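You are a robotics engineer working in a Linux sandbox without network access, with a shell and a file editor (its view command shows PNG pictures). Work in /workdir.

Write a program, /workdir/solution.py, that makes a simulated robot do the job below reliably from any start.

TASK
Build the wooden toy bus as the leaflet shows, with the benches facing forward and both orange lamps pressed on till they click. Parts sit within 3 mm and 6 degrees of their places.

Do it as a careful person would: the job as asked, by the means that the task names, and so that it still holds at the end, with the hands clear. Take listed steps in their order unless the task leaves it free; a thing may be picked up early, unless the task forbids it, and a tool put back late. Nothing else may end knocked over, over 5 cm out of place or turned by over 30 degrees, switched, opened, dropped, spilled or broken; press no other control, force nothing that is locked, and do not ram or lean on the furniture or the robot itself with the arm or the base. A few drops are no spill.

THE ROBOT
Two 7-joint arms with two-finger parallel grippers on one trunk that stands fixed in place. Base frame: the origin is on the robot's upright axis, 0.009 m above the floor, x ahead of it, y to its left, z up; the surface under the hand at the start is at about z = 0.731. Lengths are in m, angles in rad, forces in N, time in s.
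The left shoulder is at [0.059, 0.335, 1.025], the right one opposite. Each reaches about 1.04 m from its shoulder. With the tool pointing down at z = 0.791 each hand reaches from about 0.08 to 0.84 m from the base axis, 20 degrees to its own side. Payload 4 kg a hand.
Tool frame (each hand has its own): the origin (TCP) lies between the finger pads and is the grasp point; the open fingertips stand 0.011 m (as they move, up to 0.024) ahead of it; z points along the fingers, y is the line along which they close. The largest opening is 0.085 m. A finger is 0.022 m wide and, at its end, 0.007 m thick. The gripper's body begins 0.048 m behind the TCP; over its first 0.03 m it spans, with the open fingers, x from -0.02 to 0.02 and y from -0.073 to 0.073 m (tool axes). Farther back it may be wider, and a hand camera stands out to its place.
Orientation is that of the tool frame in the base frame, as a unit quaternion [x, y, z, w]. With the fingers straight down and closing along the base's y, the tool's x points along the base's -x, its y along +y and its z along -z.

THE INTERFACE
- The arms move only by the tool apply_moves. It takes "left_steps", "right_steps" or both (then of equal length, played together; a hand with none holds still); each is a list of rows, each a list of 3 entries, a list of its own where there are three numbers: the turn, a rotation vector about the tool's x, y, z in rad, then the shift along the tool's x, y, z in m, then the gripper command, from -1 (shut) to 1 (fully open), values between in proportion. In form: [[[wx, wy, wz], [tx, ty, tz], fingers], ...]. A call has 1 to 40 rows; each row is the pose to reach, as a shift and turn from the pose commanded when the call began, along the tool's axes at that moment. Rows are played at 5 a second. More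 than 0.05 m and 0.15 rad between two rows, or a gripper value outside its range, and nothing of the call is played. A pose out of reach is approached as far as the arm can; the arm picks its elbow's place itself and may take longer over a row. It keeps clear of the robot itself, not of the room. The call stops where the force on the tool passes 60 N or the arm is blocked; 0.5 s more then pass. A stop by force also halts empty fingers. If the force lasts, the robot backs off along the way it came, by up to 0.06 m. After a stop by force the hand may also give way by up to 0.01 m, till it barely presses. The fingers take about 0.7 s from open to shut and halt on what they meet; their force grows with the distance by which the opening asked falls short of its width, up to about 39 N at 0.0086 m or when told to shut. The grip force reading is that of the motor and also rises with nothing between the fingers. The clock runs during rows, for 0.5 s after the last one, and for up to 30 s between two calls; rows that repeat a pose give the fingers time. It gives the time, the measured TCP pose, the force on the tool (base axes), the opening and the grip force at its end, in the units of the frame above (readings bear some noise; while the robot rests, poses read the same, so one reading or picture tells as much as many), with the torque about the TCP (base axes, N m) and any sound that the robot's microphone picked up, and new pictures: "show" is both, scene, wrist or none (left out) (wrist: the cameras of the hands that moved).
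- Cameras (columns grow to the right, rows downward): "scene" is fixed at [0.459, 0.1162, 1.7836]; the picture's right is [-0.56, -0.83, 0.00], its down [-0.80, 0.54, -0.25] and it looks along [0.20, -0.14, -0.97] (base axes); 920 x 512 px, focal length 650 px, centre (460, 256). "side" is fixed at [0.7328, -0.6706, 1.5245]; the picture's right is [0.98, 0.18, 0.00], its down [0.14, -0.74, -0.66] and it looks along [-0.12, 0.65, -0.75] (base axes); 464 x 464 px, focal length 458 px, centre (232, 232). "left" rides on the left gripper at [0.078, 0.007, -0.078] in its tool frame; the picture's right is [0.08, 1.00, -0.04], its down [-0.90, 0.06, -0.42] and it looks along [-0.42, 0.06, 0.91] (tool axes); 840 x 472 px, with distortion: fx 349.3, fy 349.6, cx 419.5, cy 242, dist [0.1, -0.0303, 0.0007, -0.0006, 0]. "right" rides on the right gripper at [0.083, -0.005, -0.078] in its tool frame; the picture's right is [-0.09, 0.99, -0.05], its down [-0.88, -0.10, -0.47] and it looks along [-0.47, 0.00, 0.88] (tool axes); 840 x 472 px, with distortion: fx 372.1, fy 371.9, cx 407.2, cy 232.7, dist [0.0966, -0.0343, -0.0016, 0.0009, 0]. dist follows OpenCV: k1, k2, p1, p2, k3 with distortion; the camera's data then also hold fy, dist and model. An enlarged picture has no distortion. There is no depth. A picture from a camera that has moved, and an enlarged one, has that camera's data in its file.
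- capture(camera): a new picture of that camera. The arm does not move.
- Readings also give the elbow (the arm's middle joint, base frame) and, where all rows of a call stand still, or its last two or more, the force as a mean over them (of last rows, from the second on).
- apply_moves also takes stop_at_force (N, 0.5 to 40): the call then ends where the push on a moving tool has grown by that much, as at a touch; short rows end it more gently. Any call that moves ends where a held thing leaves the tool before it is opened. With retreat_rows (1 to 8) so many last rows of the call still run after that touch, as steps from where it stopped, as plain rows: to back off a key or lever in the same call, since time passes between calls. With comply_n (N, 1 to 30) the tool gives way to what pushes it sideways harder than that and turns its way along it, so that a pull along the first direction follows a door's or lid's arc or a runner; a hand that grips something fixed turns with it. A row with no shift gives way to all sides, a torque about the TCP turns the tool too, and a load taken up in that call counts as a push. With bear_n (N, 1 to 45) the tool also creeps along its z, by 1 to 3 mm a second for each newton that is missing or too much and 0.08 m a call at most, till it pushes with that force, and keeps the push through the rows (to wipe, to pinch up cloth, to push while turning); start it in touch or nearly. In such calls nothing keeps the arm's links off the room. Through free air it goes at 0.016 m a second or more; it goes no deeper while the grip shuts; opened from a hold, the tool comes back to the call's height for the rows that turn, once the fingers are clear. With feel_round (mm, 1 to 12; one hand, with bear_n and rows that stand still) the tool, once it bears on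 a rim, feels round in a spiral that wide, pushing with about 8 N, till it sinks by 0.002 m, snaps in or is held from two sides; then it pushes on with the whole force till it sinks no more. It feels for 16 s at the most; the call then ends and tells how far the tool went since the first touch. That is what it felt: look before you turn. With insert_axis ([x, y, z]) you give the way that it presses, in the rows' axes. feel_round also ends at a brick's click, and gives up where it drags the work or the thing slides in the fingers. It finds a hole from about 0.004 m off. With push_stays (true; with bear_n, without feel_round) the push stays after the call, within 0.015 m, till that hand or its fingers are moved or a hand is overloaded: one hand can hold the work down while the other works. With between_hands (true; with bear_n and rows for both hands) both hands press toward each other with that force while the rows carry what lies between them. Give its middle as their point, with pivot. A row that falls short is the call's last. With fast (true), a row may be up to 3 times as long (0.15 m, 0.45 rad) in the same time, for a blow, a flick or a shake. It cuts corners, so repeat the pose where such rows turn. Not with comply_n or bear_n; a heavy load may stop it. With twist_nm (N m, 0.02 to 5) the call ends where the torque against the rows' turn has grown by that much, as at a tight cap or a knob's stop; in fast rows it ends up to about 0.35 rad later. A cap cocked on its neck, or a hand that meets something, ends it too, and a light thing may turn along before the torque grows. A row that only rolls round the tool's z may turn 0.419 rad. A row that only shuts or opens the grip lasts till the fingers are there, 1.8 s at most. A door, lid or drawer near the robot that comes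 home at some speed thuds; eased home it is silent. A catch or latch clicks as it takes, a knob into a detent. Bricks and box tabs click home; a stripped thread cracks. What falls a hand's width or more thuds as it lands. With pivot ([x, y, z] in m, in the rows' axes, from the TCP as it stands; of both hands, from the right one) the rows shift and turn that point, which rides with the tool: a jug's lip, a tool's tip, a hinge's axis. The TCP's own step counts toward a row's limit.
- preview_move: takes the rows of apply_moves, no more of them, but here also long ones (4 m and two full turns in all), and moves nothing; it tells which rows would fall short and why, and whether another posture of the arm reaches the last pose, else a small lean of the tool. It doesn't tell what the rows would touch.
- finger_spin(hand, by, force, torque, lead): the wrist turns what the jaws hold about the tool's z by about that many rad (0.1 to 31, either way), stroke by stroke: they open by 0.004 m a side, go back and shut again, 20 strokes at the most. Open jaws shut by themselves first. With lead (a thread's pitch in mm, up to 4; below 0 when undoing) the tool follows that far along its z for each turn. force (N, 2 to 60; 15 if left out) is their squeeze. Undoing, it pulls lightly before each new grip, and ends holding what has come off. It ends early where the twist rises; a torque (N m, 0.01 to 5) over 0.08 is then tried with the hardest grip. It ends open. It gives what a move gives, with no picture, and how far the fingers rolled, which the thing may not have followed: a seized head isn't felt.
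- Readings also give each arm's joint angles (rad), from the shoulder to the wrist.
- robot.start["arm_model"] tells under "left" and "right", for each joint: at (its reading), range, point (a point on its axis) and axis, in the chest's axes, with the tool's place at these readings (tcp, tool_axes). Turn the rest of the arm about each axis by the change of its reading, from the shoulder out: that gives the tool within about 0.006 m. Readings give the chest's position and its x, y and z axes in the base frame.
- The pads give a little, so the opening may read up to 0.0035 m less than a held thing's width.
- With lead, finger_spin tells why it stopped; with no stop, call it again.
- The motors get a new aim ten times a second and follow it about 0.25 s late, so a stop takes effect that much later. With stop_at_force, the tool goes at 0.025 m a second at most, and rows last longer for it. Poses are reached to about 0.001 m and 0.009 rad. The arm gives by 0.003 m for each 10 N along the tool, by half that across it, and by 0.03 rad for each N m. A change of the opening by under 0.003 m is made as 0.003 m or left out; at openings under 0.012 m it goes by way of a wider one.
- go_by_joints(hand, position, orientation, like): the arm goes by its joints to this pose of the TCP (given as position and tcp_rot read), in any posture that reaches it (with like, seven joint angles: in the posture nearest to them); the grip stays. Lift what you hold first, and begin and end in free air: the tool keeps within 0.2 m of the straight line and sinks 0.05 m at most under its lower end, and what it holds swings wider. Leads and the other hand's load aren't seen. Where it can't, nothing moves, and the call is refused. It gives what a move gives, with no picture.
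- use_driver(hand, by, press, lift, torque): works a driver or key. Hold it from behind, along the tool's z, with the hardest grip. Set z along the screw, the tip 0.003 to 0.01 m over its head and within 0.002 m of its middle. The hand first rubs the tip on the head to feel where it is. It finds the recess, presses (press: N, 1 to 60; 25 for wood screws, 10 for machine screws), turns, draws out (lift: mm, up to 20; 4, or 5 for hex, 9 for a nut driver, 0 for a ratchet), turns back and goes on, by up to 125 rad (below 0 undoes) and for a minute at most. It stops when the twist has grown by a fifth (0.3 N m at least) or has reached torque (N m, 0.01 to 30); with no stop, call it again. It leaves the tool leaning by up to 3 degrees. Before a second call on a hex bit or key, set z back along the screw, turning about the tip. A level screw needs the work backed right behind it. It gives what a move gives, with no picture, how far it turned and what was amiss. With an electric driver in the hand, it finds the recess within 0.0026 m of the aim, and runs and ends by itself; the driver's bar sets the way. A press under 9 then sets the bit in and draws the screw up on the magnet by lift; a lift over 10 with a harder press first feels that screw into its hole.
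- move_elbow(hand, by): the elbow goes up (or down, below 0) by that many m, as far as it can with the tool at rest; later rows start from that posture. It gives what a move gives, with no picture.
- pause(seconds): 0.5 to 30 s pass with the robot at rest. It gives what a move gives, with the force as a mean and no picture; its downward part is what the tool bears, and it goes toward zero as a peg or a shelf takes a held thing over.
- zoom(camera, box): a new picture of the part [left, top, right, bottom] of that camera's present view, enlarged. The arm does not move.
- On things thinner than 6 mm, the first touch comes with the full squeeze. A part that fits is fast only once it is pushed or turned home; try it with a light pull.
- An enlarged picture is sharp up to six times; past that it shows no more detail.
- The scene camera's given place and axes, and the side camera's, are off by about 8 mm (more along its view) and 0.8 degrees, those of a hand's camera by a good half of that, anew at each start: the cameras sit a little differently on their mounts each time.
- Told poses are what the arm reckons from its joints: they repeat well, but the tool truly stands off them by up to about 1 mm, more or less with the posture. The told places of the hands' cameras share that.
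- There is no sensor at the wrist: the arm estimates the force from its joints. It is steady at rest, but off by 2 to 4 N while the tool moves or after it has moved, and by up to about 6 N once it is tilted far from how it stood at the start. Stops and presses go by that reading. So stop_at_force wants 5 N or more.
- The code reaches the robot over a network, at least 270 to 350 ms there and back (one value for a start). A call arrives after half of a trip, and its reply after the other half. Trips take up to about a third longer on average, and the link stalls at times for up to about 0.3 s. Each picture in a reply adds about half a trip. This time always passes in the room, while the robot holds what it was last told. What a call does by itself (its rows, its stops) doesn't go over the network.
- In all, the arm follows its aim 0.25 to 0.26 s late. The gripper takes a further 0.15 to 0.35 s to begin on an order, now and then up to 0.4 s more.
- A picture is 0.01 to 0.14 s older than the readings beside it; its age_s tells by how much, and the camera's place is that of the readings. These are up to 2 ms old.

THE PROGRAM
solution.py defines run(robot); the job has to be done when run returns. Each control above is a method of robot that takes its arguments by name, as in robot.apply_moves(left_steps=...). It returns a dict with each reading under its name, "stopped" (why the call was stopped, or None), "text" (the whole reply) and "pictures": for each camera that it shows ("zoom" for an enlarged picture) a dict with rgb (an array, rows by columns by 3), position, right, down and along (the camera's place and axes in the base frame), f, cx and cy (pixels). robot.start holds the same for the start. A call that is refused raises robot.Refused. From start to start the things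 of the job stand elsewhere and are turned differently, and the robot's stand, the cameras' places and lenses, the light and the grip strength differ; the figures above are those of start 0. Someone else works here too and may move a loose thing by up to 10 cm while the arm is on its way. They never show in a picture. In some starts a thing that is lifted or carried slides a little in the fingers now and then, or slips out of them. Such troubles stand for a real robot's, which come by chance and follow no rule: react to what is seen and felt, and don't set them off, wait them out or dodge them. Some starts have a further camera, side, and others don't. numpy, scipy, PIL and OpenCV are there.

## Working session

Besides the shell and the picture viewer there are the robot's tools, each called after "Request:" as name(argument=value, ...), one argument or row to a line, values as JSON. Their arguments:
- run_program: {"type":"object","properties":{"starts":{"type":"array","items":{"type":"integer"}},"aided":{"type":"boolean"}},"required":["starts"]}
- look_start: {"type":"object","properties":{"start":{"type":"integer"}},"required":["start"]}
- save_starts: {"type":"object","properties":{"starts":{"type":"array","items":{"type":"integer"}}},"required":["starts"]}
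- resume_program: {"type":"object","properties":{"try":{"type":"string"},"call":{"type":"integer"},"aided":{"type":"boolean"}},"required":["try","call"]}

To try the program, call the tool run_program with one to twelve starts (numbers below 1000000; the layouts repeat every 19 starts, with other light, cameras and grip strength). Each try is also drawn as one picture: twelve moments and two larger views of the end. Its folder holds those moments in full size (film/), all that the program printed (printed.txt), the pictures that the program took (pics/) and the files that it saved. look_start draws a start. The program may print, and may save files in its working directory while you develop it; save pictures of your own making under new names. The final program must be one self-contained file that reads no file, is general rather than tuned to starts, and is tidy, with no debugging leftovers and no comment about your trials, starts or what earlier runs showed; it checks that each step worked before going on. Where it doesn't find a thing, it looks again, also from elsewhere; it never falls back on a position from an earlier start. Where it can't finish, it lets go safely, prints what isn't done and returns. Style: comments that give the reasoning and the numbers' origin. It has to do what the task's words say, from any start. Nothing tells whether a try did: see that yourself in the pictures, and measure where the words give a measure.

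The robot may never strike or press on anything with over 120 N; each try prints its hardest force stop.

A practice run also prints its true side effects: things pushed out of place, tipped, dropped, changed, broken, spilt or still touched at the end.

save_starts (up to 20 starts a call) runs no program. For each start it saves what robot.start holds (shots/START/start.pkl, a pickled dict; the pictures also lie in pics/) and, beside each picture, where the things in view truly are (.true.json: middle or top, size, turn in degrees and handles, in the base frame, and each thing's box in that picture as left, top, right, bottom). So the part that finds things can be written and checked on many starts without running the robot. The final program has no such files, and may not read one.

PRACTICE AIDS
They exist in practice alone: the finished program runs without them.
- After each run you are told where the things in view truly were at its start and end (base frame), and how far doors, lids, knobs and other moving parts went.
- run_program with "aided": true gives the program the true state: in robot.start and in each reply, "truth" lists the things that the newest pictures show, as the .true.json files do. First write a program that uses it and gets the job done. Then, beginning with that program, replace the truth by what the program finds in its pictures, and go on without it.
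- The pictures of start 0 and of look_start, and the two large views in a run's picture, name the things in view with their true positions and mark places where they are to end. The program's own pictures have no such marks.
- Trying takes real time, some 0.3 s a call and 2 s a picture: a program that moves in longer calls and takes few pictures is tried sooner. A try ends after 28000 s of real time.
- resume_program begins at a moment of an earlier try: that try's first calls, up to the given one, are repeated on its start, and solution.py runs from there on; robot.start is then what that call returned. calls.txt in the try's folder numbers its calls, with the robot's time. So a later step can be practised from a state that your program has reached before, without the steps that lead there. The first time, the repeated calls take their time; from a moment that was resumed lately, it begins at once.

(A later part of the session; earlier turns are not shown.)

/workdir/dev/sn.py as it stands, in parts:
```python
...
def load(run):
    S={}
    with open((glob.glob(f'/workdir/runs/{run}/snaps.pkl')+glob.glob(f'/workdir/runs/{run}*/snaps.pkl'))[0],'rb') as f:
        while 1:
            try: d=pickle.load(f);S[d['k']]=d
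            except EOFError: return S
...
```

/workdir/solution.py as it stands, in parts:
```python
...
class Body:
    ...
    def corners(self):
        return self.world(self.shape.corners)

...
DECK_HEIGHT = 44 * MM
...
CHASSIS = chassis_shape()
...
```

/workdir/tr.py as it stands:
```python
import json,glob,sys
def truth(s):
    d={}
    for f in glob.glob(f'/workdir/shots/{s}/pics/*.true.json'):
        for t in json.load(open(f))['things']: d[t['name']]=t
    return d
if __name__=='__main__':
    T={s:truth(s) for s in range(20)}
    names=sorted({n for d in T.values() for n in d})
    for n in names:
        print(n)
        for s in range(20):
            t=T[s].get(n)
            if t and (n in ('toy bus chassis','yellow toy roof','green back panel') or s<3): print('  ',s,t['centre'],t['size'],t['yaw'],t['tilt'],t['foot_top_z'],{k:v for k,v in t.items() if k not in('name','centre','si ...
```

View /tmp/o.png

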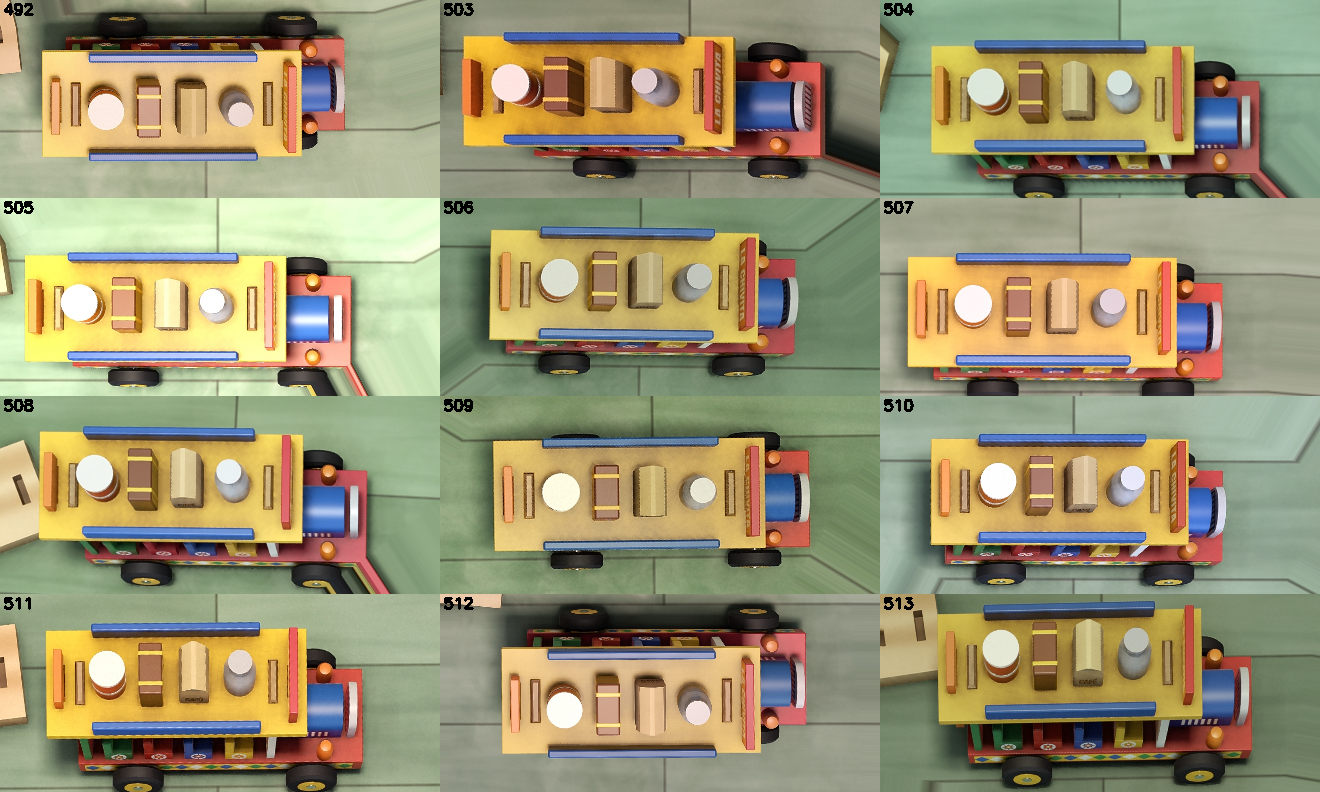

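View /tmp/o2.png

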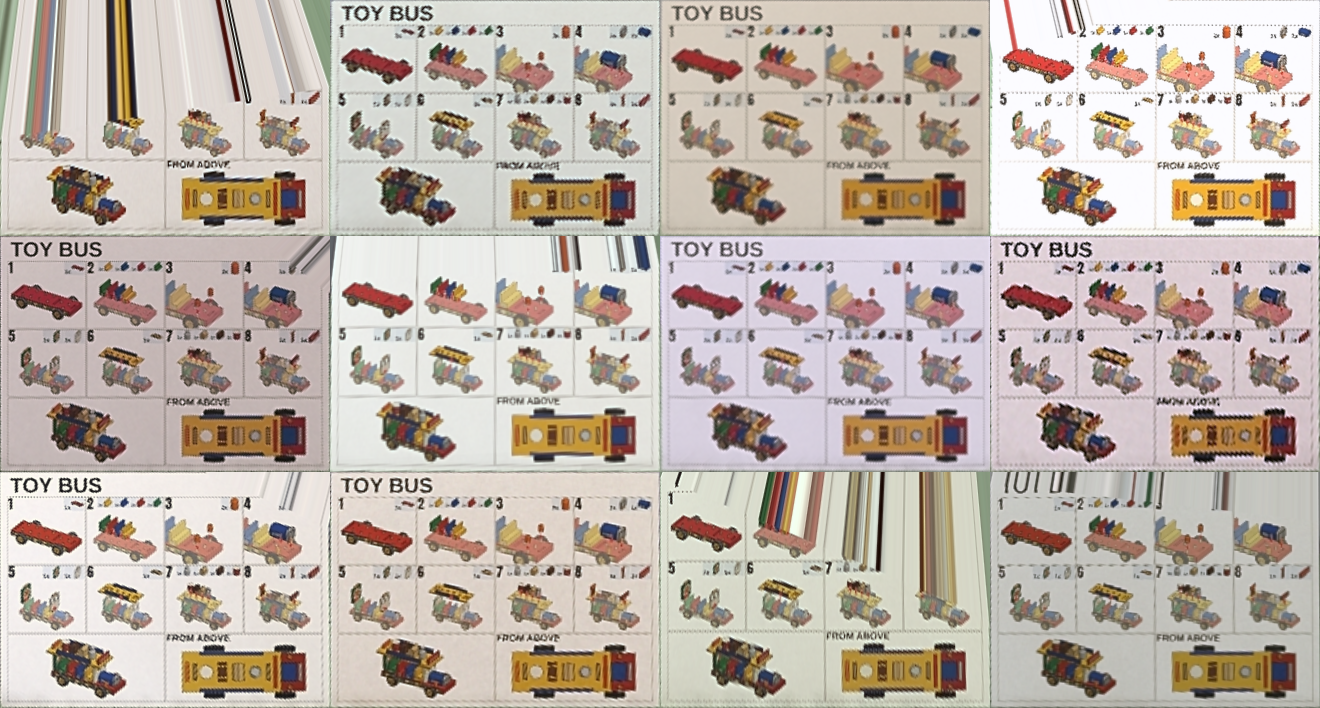

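```bash
cd /workdir && cat dev/end032.py && cmp solution.py dev/solution_032.py && echo same && ls && ls runs 2>/dev/null | tail -5
```

```text
from lib import *
T='''492 582 66 776 -96 592 161 804 -96 588 124 804 -96 584 86 804 -96 580 48 804 -96 573 -19 799 -95 594 190 819 174 577 18 819 174 597 207 829 174 570 -56 795 174 576 1 874 -6 586 104 869 -96 593 163 881 16 589 126 881 84 585 88 884 84 581 49 886 -59
503 521 214 783 -77 500 309 810 -77 508 272 810 -78 516 234 810 -77 525 198 810 -78 539 131 805 -78 494 336 826 -167 531 168 826 -167 491 354 835 13 547 94 801 -167 535 151 880 -168 513 252 875 -77 500 310 888 179 508 274 888 103 517 236 890 102 525 197 893 -154
504 558 36 770 -85 550 131 797 -85 553 94 797 -85 556 56 797 -85 559 19 797 -85 565 -49 793 -85 547 160 813 -175 562 -11 813 -175 546 178 822 -175 568 -86 788 -175 564 -28 867 -175 555 74 862 -85 550 134 875 -164 554 96 875 -85 556 59 877 95 560 19 880 174
505 593 62 771 -80 577 155 798 -80 583 118 798 -81 590 82 798 -80 596 46 798 -80 607 -20 794 -80 572 182 814 -171 601 16 814 -170 570 200 823 10 613 -56 790 -170 604 1 867 -170 587 100 862 -80 577 157 874 -110 583 121 874 100 589 84 876 -81 596 46 879 -50
506 579 -168 774 -104 603 -73 802 -104 593 -110 802 -104 584 -147 802 -104 575 -185 802 -104 558 -252 797 -104 610 -44 818 166 568 -215 818 166 615 -26 828 166 549 -290 793 166 563 -232 874 -14 589 -129 869 -104 603 -70 881 -116 594 -108 881 -104 585 -145 884 76 575 -184 887 178
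507 588 94 770 -82 573 192 798 -82 579 154 798 -82 585 116 798 -81 590 77 798 -82 601 7 793 -82 569 221 814 -172 595 46 814 9 566 239 824 8 607 -31 789 -172 598 28 870 -172 582 133 865 -82 573 194 878 -124 580 155 878 -82 585 117 881 -82 591 77 883 -138
508 594 133 771 -83 583 229 798 -83 587 191 798 -83 592 154 798 -84 596 116 798 -83 604 48 794 97 579 258 814 -173 599 86 814 -173 577 276 824 6 608 10 789 -173 602 69 869 -173 590 172 864 -83 583 231 876 -177 587 193 876 97 592 156 879 -83 596 116 882 -148
509 569 -94 785 -89 567 6 813 -89 568 -34 813 -89 569 -73 813 -89 570 -112 813 -89 571 -182 808 92 567 35 829 -179 571 -143 829 -179 567 53 839 -178 572 -221 804 1 571 -160 885 -179 569 -54 880 -89 568 8 893 156 569 -31 893 91 570 -70 896 91 570 -112 898 -54
510 543 -122 769 -104 566 -30 796 -104 557 -66 796 -104 548 -102 796 -104 538 -138 796 -104 523 -203 791 76 572 -3 811 166 532 -167 811 166 576 15 820 167 514 -239 787 166 528 -184 865 166 552 -85 860 -104 566 -28 872 161 557 -64 872 -103 548 -101 874 -103 539 -138 877 122
511 581 58 776 -96 591 154 804 -96 587 116 804 -96 583 79 804 -96 579 41 804 -96 573 -26 799 -96 594 182 819 174 576 11 819 174 596 201 829 -6 569 -64 795 174 575 -5 874 174 585 97 869 -96 591 156 881 5 588 119 881 84 584 81 884 84 581 41 886 -48
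512 591 -31 779 -101 609 62 806 -101 602 26 806 -101 595 -11 806 -102 588 -47 806 -101 575 -113 802 -101 615 89 821 169 582 -76 821 169 618 107 831 169 567 -149 797 -11 579 -92 875 169 598 7 870 -101 610 64 882 23 603 28 882 79 595 -9 884 -101 588 -46 887 77
513 621 16 767 -103 643 110 794 -103 634 74 794 -103 626 36 794 -103 617 -1 794 -103 602 -67 790 77 650 138 810 167 610 -30 810 167 654 155 820 166 593 -104 785 167 606 -47 865 166 630 53 860 -103 643 111 872 -94 635 74 872 -103 626 38 875 76 617 -1 877 -8'''
N=['chassis',*BENCHES,'bonnet','back panel','windscreen','ladder','grille','sign','roof',*LUGGAGE]
M=np.array([CHASSIS.middle*1e3]+[np.array(SEATS[n])+PARTS[n].shape.middle*1e3 for n in N[1:]])
ims=[]
for l in T.split('\n'):
    s,*v=map(int,l.split());A=np.array(v,float).reshape(16,4)
    z=A[:,0]+1j*A[:,1];k,o=np.polyfit(M[:,0],z,1);sc=abs(k)
    e=np.hypot(abs(z-(k*M[:,0]+o)),A[:,2]-A[0,2]-sc*(M[:,2]-M[0,2]))
    a=[abs((A[i,3]-A[0,3]+90*(n in RACK_PLACES)+p/2)%p-p/2) for i,n in enumerate(N) if i and PARTS[n].turns<3 for p in[360/PARTS[n].turns]]
    print(s,f'scale {sc:.3f} worst {e.max():.1f} mm ({N[e.argmax()]}), {max(a):.0f} deg')
    Z_=sorted(glob.glob(f'runs/032_start{s}/pics/*_zoom.png'));v=mkview(pic(Z_[-1]))
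    bus=rectify(v,turn(np.angle(k)*Z,(o.real*MM,o.imag*MM,A[0,2]*MM+.06)),(-200,200),(-90,90),ppm=1.1,grid=0)
    ims.append(np.ascontiguousarray(bus));cv2.putText(ims[-1],str(s),(3,14),0,.5,(0,0,0),2)
cv2.imwrite('/tmp/o.png',np.vstack([np.hstack(ims[i:i+3]) for i in range(0,12,3)])[...,::-1])
from lf import setup
ims=[]
for l in T.split('\n'):
    d=f'/workdir/runs/032_start{l[:3]}/pics/';w,v=setup(d+'000_scene.png',sorted(glob.glob(d+'*_zoom.png'))[0]);w.find_leaflet([v]);L=w.things['leaflet']
    u,t=np.meshgrid(np.linspace(.2,-.2,330),np.linspace(1,0,236));ims.append(u8(v.sample(v.rgb,L.world(np.stack([.14*t,u,.252*t],-1)))))
cv2.imwrite('/tmp/o2.png',np.vstack([np.hstack(ims[i:i+4]) for i in range(0,12,4)])[...,::-1])
same
dev
mk.sh
mont.py
pics
runs
shots
solution.py
src
start0
tr.py
032_start509
032_start510
032_start511
032_start512
032_start513
```

```bash
cd /workdir && wc solution.py && sed -n 1,260p solution.py
```

```text
  2537  15172 124891 solution.py
"""Build the wooden toy bus in the order of its leaflet.

Each part is known by a model of a few blocks. The cameras find a part by its colours, and
fix its pose by laying the model's edges on those in the picture. The chassis serves as the
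target on which the cameras, the table's height and the kit's size are measured first.

For each part, a grip is chosen that leaves the fingers room both where the part lies and in
its seat; where there is none, the part is set down on the way and gripped anew. Over the bus,
one picture shows the part in the fingers together with its seat, so that the errors of arm
and camera cancel. The part is then lowered by feel, and checked by sight or by its click.
Whatever goes amiss raises a Setback, upon which the robot looks again and plans anew.

Lengths are in m and angles in rad, except that the models are written in mm.
"""

import collections
import contextlib
import functools
import itertools
import operator
import re

import cv2
import numpy as np
from scipy import ndimage
from scipy.sparse.csgraph import dijkstra
from scipy.spatial import ConvexHull, cKDTree
from scipy.spatial.transform import Rotation

MM = 0.001
X, Y, Z = np.eye(3)
first = operator.itemgetter(0)


# ---------------------------------------------------------------------------
# Poses: 4 x 4 matrices that take a thing's own coordinates to its parent's.
# ---------------------------------------------------------------------------

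def rotation(vector):
    return cv2.Rodrigues(np.asarray(vector, float))[0]


def rotation_vector(matrix):
    skew = np.array([matrix[2, 1] - matrix[1, 2], matrix[0, 2] - matrix[2, 0],
                     matrix[1, 0] - matrix[0, 1]]) / 2
    cosine = (matrix[0, 0] + matrix[1, 1] + matrix[2, 2] - 1) / 2
    if cosine < -0.9:  # Near a half turn the quick formula loses the axis.
        return Rotation.from_matrix(matrix[:3, :3]).as_rotvec()
    sine = np.sqrt(skew @ skew) + 1e-12
    return skew * np.arctan2(sine, cosine) / sine


def frame(axes=None, origin=(0, 0, 0)):
    pose = np.eye(4)
    if axes is not None:
        pose[:3, :3] = axes
    pose[:3, 3] = origin
    return pose


def turn(vector, origin=(0, 0, 0)):
    return frame(rotation(vector), origin)


def inverse(pose):
    return frame(pose[:3, :3].T, -pose[:3, :3].T @ pose[:3, 3])


def apply(pose, points):
    return points @ pose[:3, :3].T + pose[:3, 3]


def shifted(pose, by):
    return frame(pose[:3, :3], pose[:3, 3] + by)


def nudged(pose, twist):
    """The pose shifted by twist[:3] and turned about its origin by twist[3:]."""
    return frame(rotation(twist[3:]) @ pose[:3, :3], pose[:3, 3] + twist[:3])


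def about(centre, twist):
    """The motion that turns by twist[3:] about a point and shifts by twist[:3]."""
    return turn(twist[3:], centre + twist[:3]) @ frame(origin=-centre)


def spun(centre, angle):
    """The motion that turns about the upright through a point."""
    return about(centre, np.array([0, 0, 0, 0, 0, angle]))


def tipped(direction):
    """The shortest turn that makes the direction point down."""
    return turn(unit(np.cross(direction, -Z) + 1e-6 * Y) * np.arccos(-direction[2]))


def downward(yaw, origin=(0, 0, 0)):
    """A tool pose with the fingers straight down."""
    return frame(rotation(yaw * Z) @ np.diag([-1.0, 1, -1]), origin)


def twist_between(start, end):
    return np.concatenate([end[:3, 3] - start[:3, 3],
                           rotation_vector(end[:3, :3] @ start[:3, :3].T)])


def length(vectors):
    return np.linalg.norm(vectors, axis=-1)


def unit(vectors):
    return vectors / (length(vectors)[..., None] + 1e-12)


def heading(pose):
    return np.arctan2(pose[1, 0], pose[0, 0])


def straight(start, end, step=0.04, swing=0.13):
    """Poses from start (left out) to end, within a row's limits (0.05 m, 0.15 rad)."""
    twist = twist_between(start, end)
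    count = int(max(length(twist[:3]) / step, length(twist[3:]) / swing)) + 1
    return [nudged(start, twist * i / count) for i in range(1, count + 1)]


def lattice(*steps):
    """All points that have one of the given values in each coordinate."""
    return np.array(list(itertools.product(*steps)))


def camera_pose(picture):
    axes = np.column_stack([picture["right"], picture["down"], picture["along"]])
    return frame(Rotation.from_matrix(axes).as_matrix(), picture["position"])


class Setback(Exception):
    """A step did not work out; the caller looks again and tries anew."""


class NoWay(Setback):
    """The arm cannot get to a pose from where it is."""


class Impasse(Exception):
    """The job cannot be finished."""


# ---------------------------------------------------------------------------
# Shapes: every thing is a few convex blocks. The same blocks give the edges
# that the cameras look for, tell what hides what, and serve as obstacles.
# ---------------------------------------------------------------------------

# How much an edge of each kind counts. In flat light, a crease may not show at all.
OUTLINE, MARK, CREASE = 1.0, 0.9, 0.3


class Block:
    """A convex solid through a stack of corner rings (mm), its edges rounded by bevel."""

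    def __init__(self, colour, rings, bevel=0.0):
        rings = np.array(rings, float) * MM
        self.colour, self.bevel = colour, bevel * MM
        self.corners = rings.reshape(-1, 3)
        self.middle = self.corners.mean(axis=0)
        self.radius = length(self.corners - self.middle).max()
        index = np.arange(len(self.corners)).reshape(rings.shape[:2])
        onward = np.roll(index, -1, axis=1)
        sides = np.stack([index[:-1], onward[:-1], onward[1:], index[1:]], axis=-1)
        self.faces = [index[0], index[-1], *sides.reshape(-1, 4)]
        normals, beside = [], {}
        for face in self.faces:
            a, b, c = self.corners[face[:3]]
            normal = np.cross(b - a, c - a) / MM ** 2
            normals.append(unit(normal * np.sign(normal @ (a - self.middle))))
            for pair in zip(face, np.roll(face, -1)):
                beside.setdefault(tuple(sorted(pair)), []).append(normals[-1])
        self.normals = np.array(normals)
        self.offsets = (self.corners @ self.normals.T).max(axis=0)
        self.edges = [(*self.corners[list(pair)], *both) for pair, both in beside.items()]

    def distance(self, points):
        """Negative inside; outside never more than the true distance."""
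        return (points @ self.normals.T - self.offsets).max(axis=1)

    def hides(self, points, eye):
        rays = eye - points
        near = length(np.cross(self.middle - points, unit(rays))) < self.radius
        room = self.offsets - points[near] @ self.normals.T
        rate = rays[near] @ self.normals.T + 1e-12
        enters = np.where(rate < 0, room / rate, 0).max(axis=1, initial=0)
        leaves = np.where(rate > 0, room / rate, 1).min(axis=1, initial=1)
        near[near] = (enters < leaves) & (leaves < 1)  # A camera's own housing hides nothing.
        return near

    def surface(self, spacing):
        """Rows of point and normal, on a grid over each face."""
        rows = []
        for face, normal in zip(self.faces, self.normals):
            corners = self.corners[face]
            along = unit(corners[1] - corners[0])
            axes = np.array([along, np.cross(normal, along)])
            flat = (corners - corners[0]) @ axes.T
            grid = lattice(*(low + (high - low) * midpoints((high - low) / spacing)
                             for low, high in zip(flat.min(axis=0), flat.max(axis=0))))
            points = corners[0] + grid @ axes
            rows += [(point, normal) for point in points[self.distance(points) < 1e-6]]
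        return rows


def midpoints(count):
    """The middles of about so many equal pieces of the range from 0 to 1."""
    count = max(1, round(count))
    return (np.arange(count) + 0.5) / count


def oblong(long, wide, z, x=0.0, y=0.0):
    return [(x + a * long / 2, y + b * wide / 2, z) for a, b in ((1, 1), (-1, 1), (-1, -1), (1, -1))]


def circle(diameter, z, x=0.0, y=0.0):
    angles = 2 * np.pi * midpoints(16 if diameter < 10 else 24)
    return [(x + diameter / 2 * np.cos(a), y + diameter / 2 * np.sin(a), z) for a in angles]


def box(colour, long, wide, low, high, x=0.0, y=0.0, bevel=0.0):
    return Block(colour, [oblong(long, wide, z, x, y) for z in (low, high)], bevel)


def turned(colour, profile, x=0.0, y=0.0):
    """A solid of revolution from (diameter, height) pairs."""
    return Block(colour, [circle(diameter, z, x, y) for diameter, z in profile])


def prism(colour, outline, axis, low, high, bevel=0.0):
    """An outline in the two other coordinates, drawn out along an axis."""
    return Block(colour, [np.insert(np.array(outline, float), axis, end, axis=1)
                          for end in (low, high)], bevel)


class Shape:
    """Blocks, and marks (slots, holes, print) as pairs of outline and face normal."""

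    def __init__(self, blocks, marks=(), spacing=2 * MM):
        self.blocks = blocks
        self.corners = np.vstack([block.corners for block in blocks])
        self.middle = (self.corners.min(axis=0) + self.corners.max(axis=0)) / 2
        self.radius = length(self.corners - self.middle).max()

        lines = [(edge, block.bevel, block.colour) for block in blocks for edge in block.edges]
        for outline, normal in marks:
            outline = np.array(outline) * MM
            lines += [((a, b, normal, normal), 0.0, "")
                      for a, b in zip(outline, np.roll(outline, 1, axis=0))]
        self.lines, bevels, colours = map(np.array, zip(*lines))
        shares = [midpoints(length(b - a) / spacing) for a, b, _, _ in self.lines]
        line = np.repeat(np.arange(len(lines)), [len(share) for share in shares])
        a, b, left, right = self.lines[line].transpose(1, 0, 2)
        points = a + np.concatenate(shares)[:, None] * (b - a)
        # Where two blocks join there is no edge to be seen.
        free = np.minimum(self.distance(points + MM * (0.5 * left - 0.1 * right)),
```

```bash
cd /workdir && grep -n "CHASSIS\b\|^SEATS\|^DECK\|^RACK_PLACES" solution.py | head -30; sed -n '/^CHASSIS/,/^$/p' solution.py; sed -n '/^SEATS/,/^$/p' solution.py; ls shots | head -40; ls shots/0 shots/0/pics 2>/dev/null; python3 - <<'E'
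import json,glob
f=sorted(glob.glob('shots/*/pics/*scene*.true.json'))
print(len(f),f[:2])
d=json.load(open(f[0]))
for t in (d if isinstance(d,list) else d.get('things',d)): print(t if isinstance(d,list) else (t,))
E
```

```text
397:DECK_HEIGHT = 44 * MM
550:CHASSIS = chassis_shape()
552:RACK_PLACES = {"back panel": (-84, 0, 20), "windscreen": (-42, 0, 20), "ladder": (0, 0, 101),
571:SEATS = {
1065:        body = Body(CHASSIS, nudged(chassis.pose, total[:6]), chassis.scale + total[6])
1375:        guess = Body(CHASSIS, frame(origin=level * Z), self.scale)
CHASSIS = chassis_shape()
RACK = Shape([box("wood", 196, 96, 0, 20, bevel=0.5)])
RACK_PLACES = {"back panel": (-84, 0, 20), "windscreen": (-42, 0, 20), "ladder": (0, 0, 101),
               "grille": (42, 0, 20), "sign": (84, 0, 20)}  # Each slot is cut for its own part.
LEAFLET = Shape([prism("white", [(0, 0), (140, 252), (180, 0)], 1, -200, 200)], spacing=6 * MM)

SEATS = {
    **{name: (x, 0, 0) for name, x in zip(BENCHES, BENCH_PLACES)},
    "left lamp": LAMP_PLACES[0], "right lamp": LAMP_PLACES[1],
    "grille": (130, 0, 0), "bonnet": (90, 0, 0),
    "back panel": (-132, 0, 0), "windscreen": (50, 0, 0),
    "roof": (ROOF_X, 0, 80),
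    **{name: (ROOF_X + x, 0, ROOF_TOP) for name, x in zip(LUGGAGE, LUGGAGE_PLACES)},
    "ladder": (ROOF_X - 110, 0, ROOF_TOP), "sign": (ROOF_X + 109, 0, ROOF_TOP),
}

0
1
10
11
12
13
14
15
16
17
18
19
2
20
21
22
23
24
25
26
27
28
29
3
30
31
32
33
34
35
36
37
38
39
4
40
41
42
43
44
shots/0:
pics
start.pkl

shots/0/pics:
000_left.json
000_left.png
000_left.true.json
000_right.json
000_right.png
000_right.true.json
000_scene.json
000_scene.png
000_scene.true.json
000_side.json
000_side.png
000_side.true.json
62 ['shots/0/pics/000_scene.true.json', 'shots/1/pics/000_scene.true.json']
({'name': 'toy bus chassis', 'centre': [0.621, 0.018, 0.767], 'size': [0.271, 0.089, 0.03], 'yaw': -103.0, 'tilt': 0, 'foot_top_z': [0.752, 0.782], 'box': [361, 239, 540, 348]},)
({'name': 'green toy bench', 'centre': [0.499, 0.016, 0.753], 'size': [0.027, 0.082, 0.044], 'yaw': -17.0, 'tilt': 0, 'foot_top_z': [0.731, 0.775], 'box': [467, 342, 522, 373]},)
({'name': 'red toy bench', 'centre': [0.641, 0.339, 0.753], 'size': [0.027, 0.082, 0.044], 'yaw': -149.0, 'tilt': 0, 'foot_top_z': [0.731, 0.775], 'box': [254, 366, 295, 402]},)
({'name': 'blue toy bench', 'centre': [0.557, 0.248, 0.753], 'size': [0.027, 0.082, 0.044], 'yaw': -33.0, 'tilt': 0, 'foot_top_z': [0.731, 0.775], 'box': [341, 399, 378, 410]},)
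({'name': 'yellow toy bench', 'centre': [0.632, 0.266, 0.753], 'size': [0.027, 0.082, 0.044], 'yaw': -155.0, 'tilt': 0, 'foot_top_z': [0.731, 0.775], 'box': [291, 346, 339, 396]},)
({'name': 'blue toy bonnet', 'centre': [0.929, 0.211, 0.748], 'size': [0.059, 0.044, 0.034], 'yaw': 135.0, 'tilt': 0, 'foot_top_z': [0.731, 0.765], 'box': [237, 185, 275, 227]},)
({'name': 'green back panel', 'centre': [0.769, 0.332, 0.787], 'size': [0.082, 0.008, 0.1], 'yaw': 174.0, 'tilt': 0, 'foot_top_z': [0.738, 0.837], 'box': [208, 292, 249, 347]},)
({'name': 'white windscreen frame', 'centre': [0.765, 0.292, 0.787], 'size': [0.082, 0.008, 0.1], 'yaw': 174.0, 'tilt': 0, 'foot_top_z': [0.738, 0.837], 'box': [233, 280, 272, 336]},)
({'name': 'orange toy ladder', 'centre': [0.76, 0.253, 0.79], 'size': [0.047, 0.008, 0.107], 'yaw': 174.0, 'tilt': 0, 'foot_top_z': [0.737, 0.844], 'box': [258, 276, 289, 311]},)
({'name': 'silver toy grille', 'centre': [0.756, 0.213, 0.763], 'size': [0.044, 0.008, 0.05], 'yaw': 174.0, 'tilt': 0, 'foot_top_z': [0.738, 0.788], 'box': [294, 275, 313, 303]},)
({'name': 'red roof sign', 'centre': [0.752, 0.173, 0.758], 'size': [0.076, 0.008, 0.032], 'yaw': 174.0, 'tilt': 0, 'foot_top_z': [0.742, 0.775], 'box': [313, 255, 339, 301]},)
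({'name': 'yellow toy roof', 'centre': [0.784, -0.012, 0.742], 'size': [0.233, 0.095, 0.023], 'yaw': 59.0, 'tilt': 0, 'foot_top_z': [0.731, 0.754], 'box': [345, 176, 484, 237]},)
({'name': 'red toy drum', 'centre': [0.592, -0.22, 0.747], 'size': [0.03, 0.03, 0.032], 'yaw': -81.0, 'tilt': 0, 'foot_top_z': [0.731, 0.763], 'box': [569, 220, 591, 243]},)
({'name': 'brown toy trunk', 'centre': [0.497, -0.15, 0.747], 'size': [0.021, 0.046, 0.032], 'yaw': -171.0, 'tilt': 0, 'foot_top_z': [0.731, 0.763], 'box': [565, 287, 596, 316]},)
({'name': 'toy coffee bale', 'centre': [0.527, -0.408, 0.749], 'size': [0.027, 0.042, 0.037], 'yaw': 21.0, 'tilt': 0, 'foot_top_z': [0.731, 0.768], 'box': [678, 189, 708, 220]},)
({'name': 'silver toy churn', 'centre': [0.432, -0.233, 0.752], 'size': [0.028, 0.028, 0.043], 'yaw': -2.0, 'tilt': 0, 'foot_top_z': [0.731, 0.774]},)
```

```bash
cd /workdir && sed -n '/^def chassis_shape/,/^$/p' solution.py && cat > dev/chref.py <<'E'
from lib import *
import json
L=np.ptp(CHASSIS.corners[:,0]); r=[]
for f in glob.glob('shots/*/pics/000_scene.true.json'):
    d={t['name']:t for t in json.load(open(f))['things']}
    c=d.get('toy bus chassis'); ro=d.get('yellow toy roof')
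    if not c or not ro: continue
    sc=c['size'][0]/L; table=ro['foot_top_z'][0]
    r.append(((c['centre'][2]-table)/sc-DECK_HEIGHT)*1e3)
print('model length',L,'n',len(r),'chassis middle against the deck: %.2f +- %.2f mm'%(np.mean(r),np.std(r)))
open('/tmp/chref','w').write(str(np.mean(r)))
E
python3 dev/chref.py && sed -i "s|^ims=\[\]\nfor l||; 0,/^ims=\[\]/s||M[0,2]=float(open('/tmp/chref').read())\nims=[]|" dev/end032.py && python3 dev/end032.py; cmp solution.py dev/solution_032.py && echo "solution.py is the file that was run"; grep -nE "open\(|pickle|imwrite|truth|import os" solution.py; for d in runs/032_start*; do echo "== $d"; cat $d/printed.txt | tail -12; done
```

```text
def chassis_shape():
    """The deck with its wheels and pegs, and the slots for back panel, windscreen and grille."""
    pegs = [(x, y) for x in BENCH_PLACES for y in (25, -25)]
    pegs += [(72, 0), (108, 0), *(place[:2] for place in LAMP_PLACES)]
    tyre = ((46, 49.5), (52, 52.3), (52, 62.5), (46, 65.3))
    wheels = [Block("black", [[(x + a, way * y, b - 18) for a, b, _ in circle(diameter, 0)]
                              for diameter, y in tyre]) for x in (-84, 92) for way in (1, -1)]
    return Shape([box("red", 286, 94, -20, 0, bevel=0.5), *wheels,
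                  *(turned("wood", [(8, 0), (8, 7.8), (5.5, 10.2)], *at) for at in pegs)],
                 [(oblong(8.6, wide, 0, x), Z) for x, wide in ((-132, 60.5), (50, 50.5), (130, 30.5))])

model length 0.28600000000000003 n 62 chassis middle against the deck: -6.07 +- 0.36 mm
492 scale 0.944 worst 1.1 mm (back panel), 1 deg
503 scale 0.947 worst 1.1 mm (bale), 1 deg
504 scale 0.943 worst 1.1 mm (trunk), 0 deg
505 scale 0.924 worst 1.2 mm (windscreen), 1 deg
506 scale 0.967 worst 0.8 mm (green bench), 0 deg
507 scale 0.973 worst 1.3 mm (trunk), 1 deg
508 scale 0.951 worst 0.9 mm (red bench), 1 deg
509 scale 0.977 worst 1.0 mm (bale), 1 deg
510 scale 0.930 worst 1.0 mm (ladder), 1 deg
511 scale 0.945 worst 1.4 mm (churn), 0 deg
512 scale 0.927 worst 1.0 mm (churn), 1 deg
513 scale 0.947 worst 1.3 mm (red bench), 1 deg
solution.py is the file that was run
== runs/032_start492
Looking again: the fingers did not close on the left lamp as they should.
== runs/032_start503
== runs/032_start504
Looking again: the green bench is not where it was.
Looking again: the left arm was stopped (stopped in row 7 (left hand): the held thing left the tool; the commanded pose is now the measured one).
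Looking again: the left arm was stopped (stopped in row 5 (left hand): the held thing left the tool; the commanded pose is now the measured one).
Looking again: the right arm was stopped (stopped in row 5 (right hand): the held thing left the tool; the commanded pose is now the measured one).
== runs/032_start505
Looking again: the green bench is not where it was.
== runs/032_start506
Looking again: the green bench is not where it was.
== runs/032_start507
Looking again: the bonnet is not where it was.
== runs/032_start508
Looking again: the left arm was stopped (stopped in row 7 (left hand): the held thing left the tool; the commanded pose is now the measured one).
Looking again: the left arm was stopped (stopped in row 9 (left hand): the held thing left the tool; the commanded pose is now the measured one).
Looking again: things have shifted since the move was planned.
Looking again: things have shifted since the move was planned.
== runs/032_start509
== runs/032_start510
== runs/032_start511
Looking again: no hand reaches the churn.
== runs/032_start512
Looking again: the green bench is not where it was.
== runs/032_start513
```

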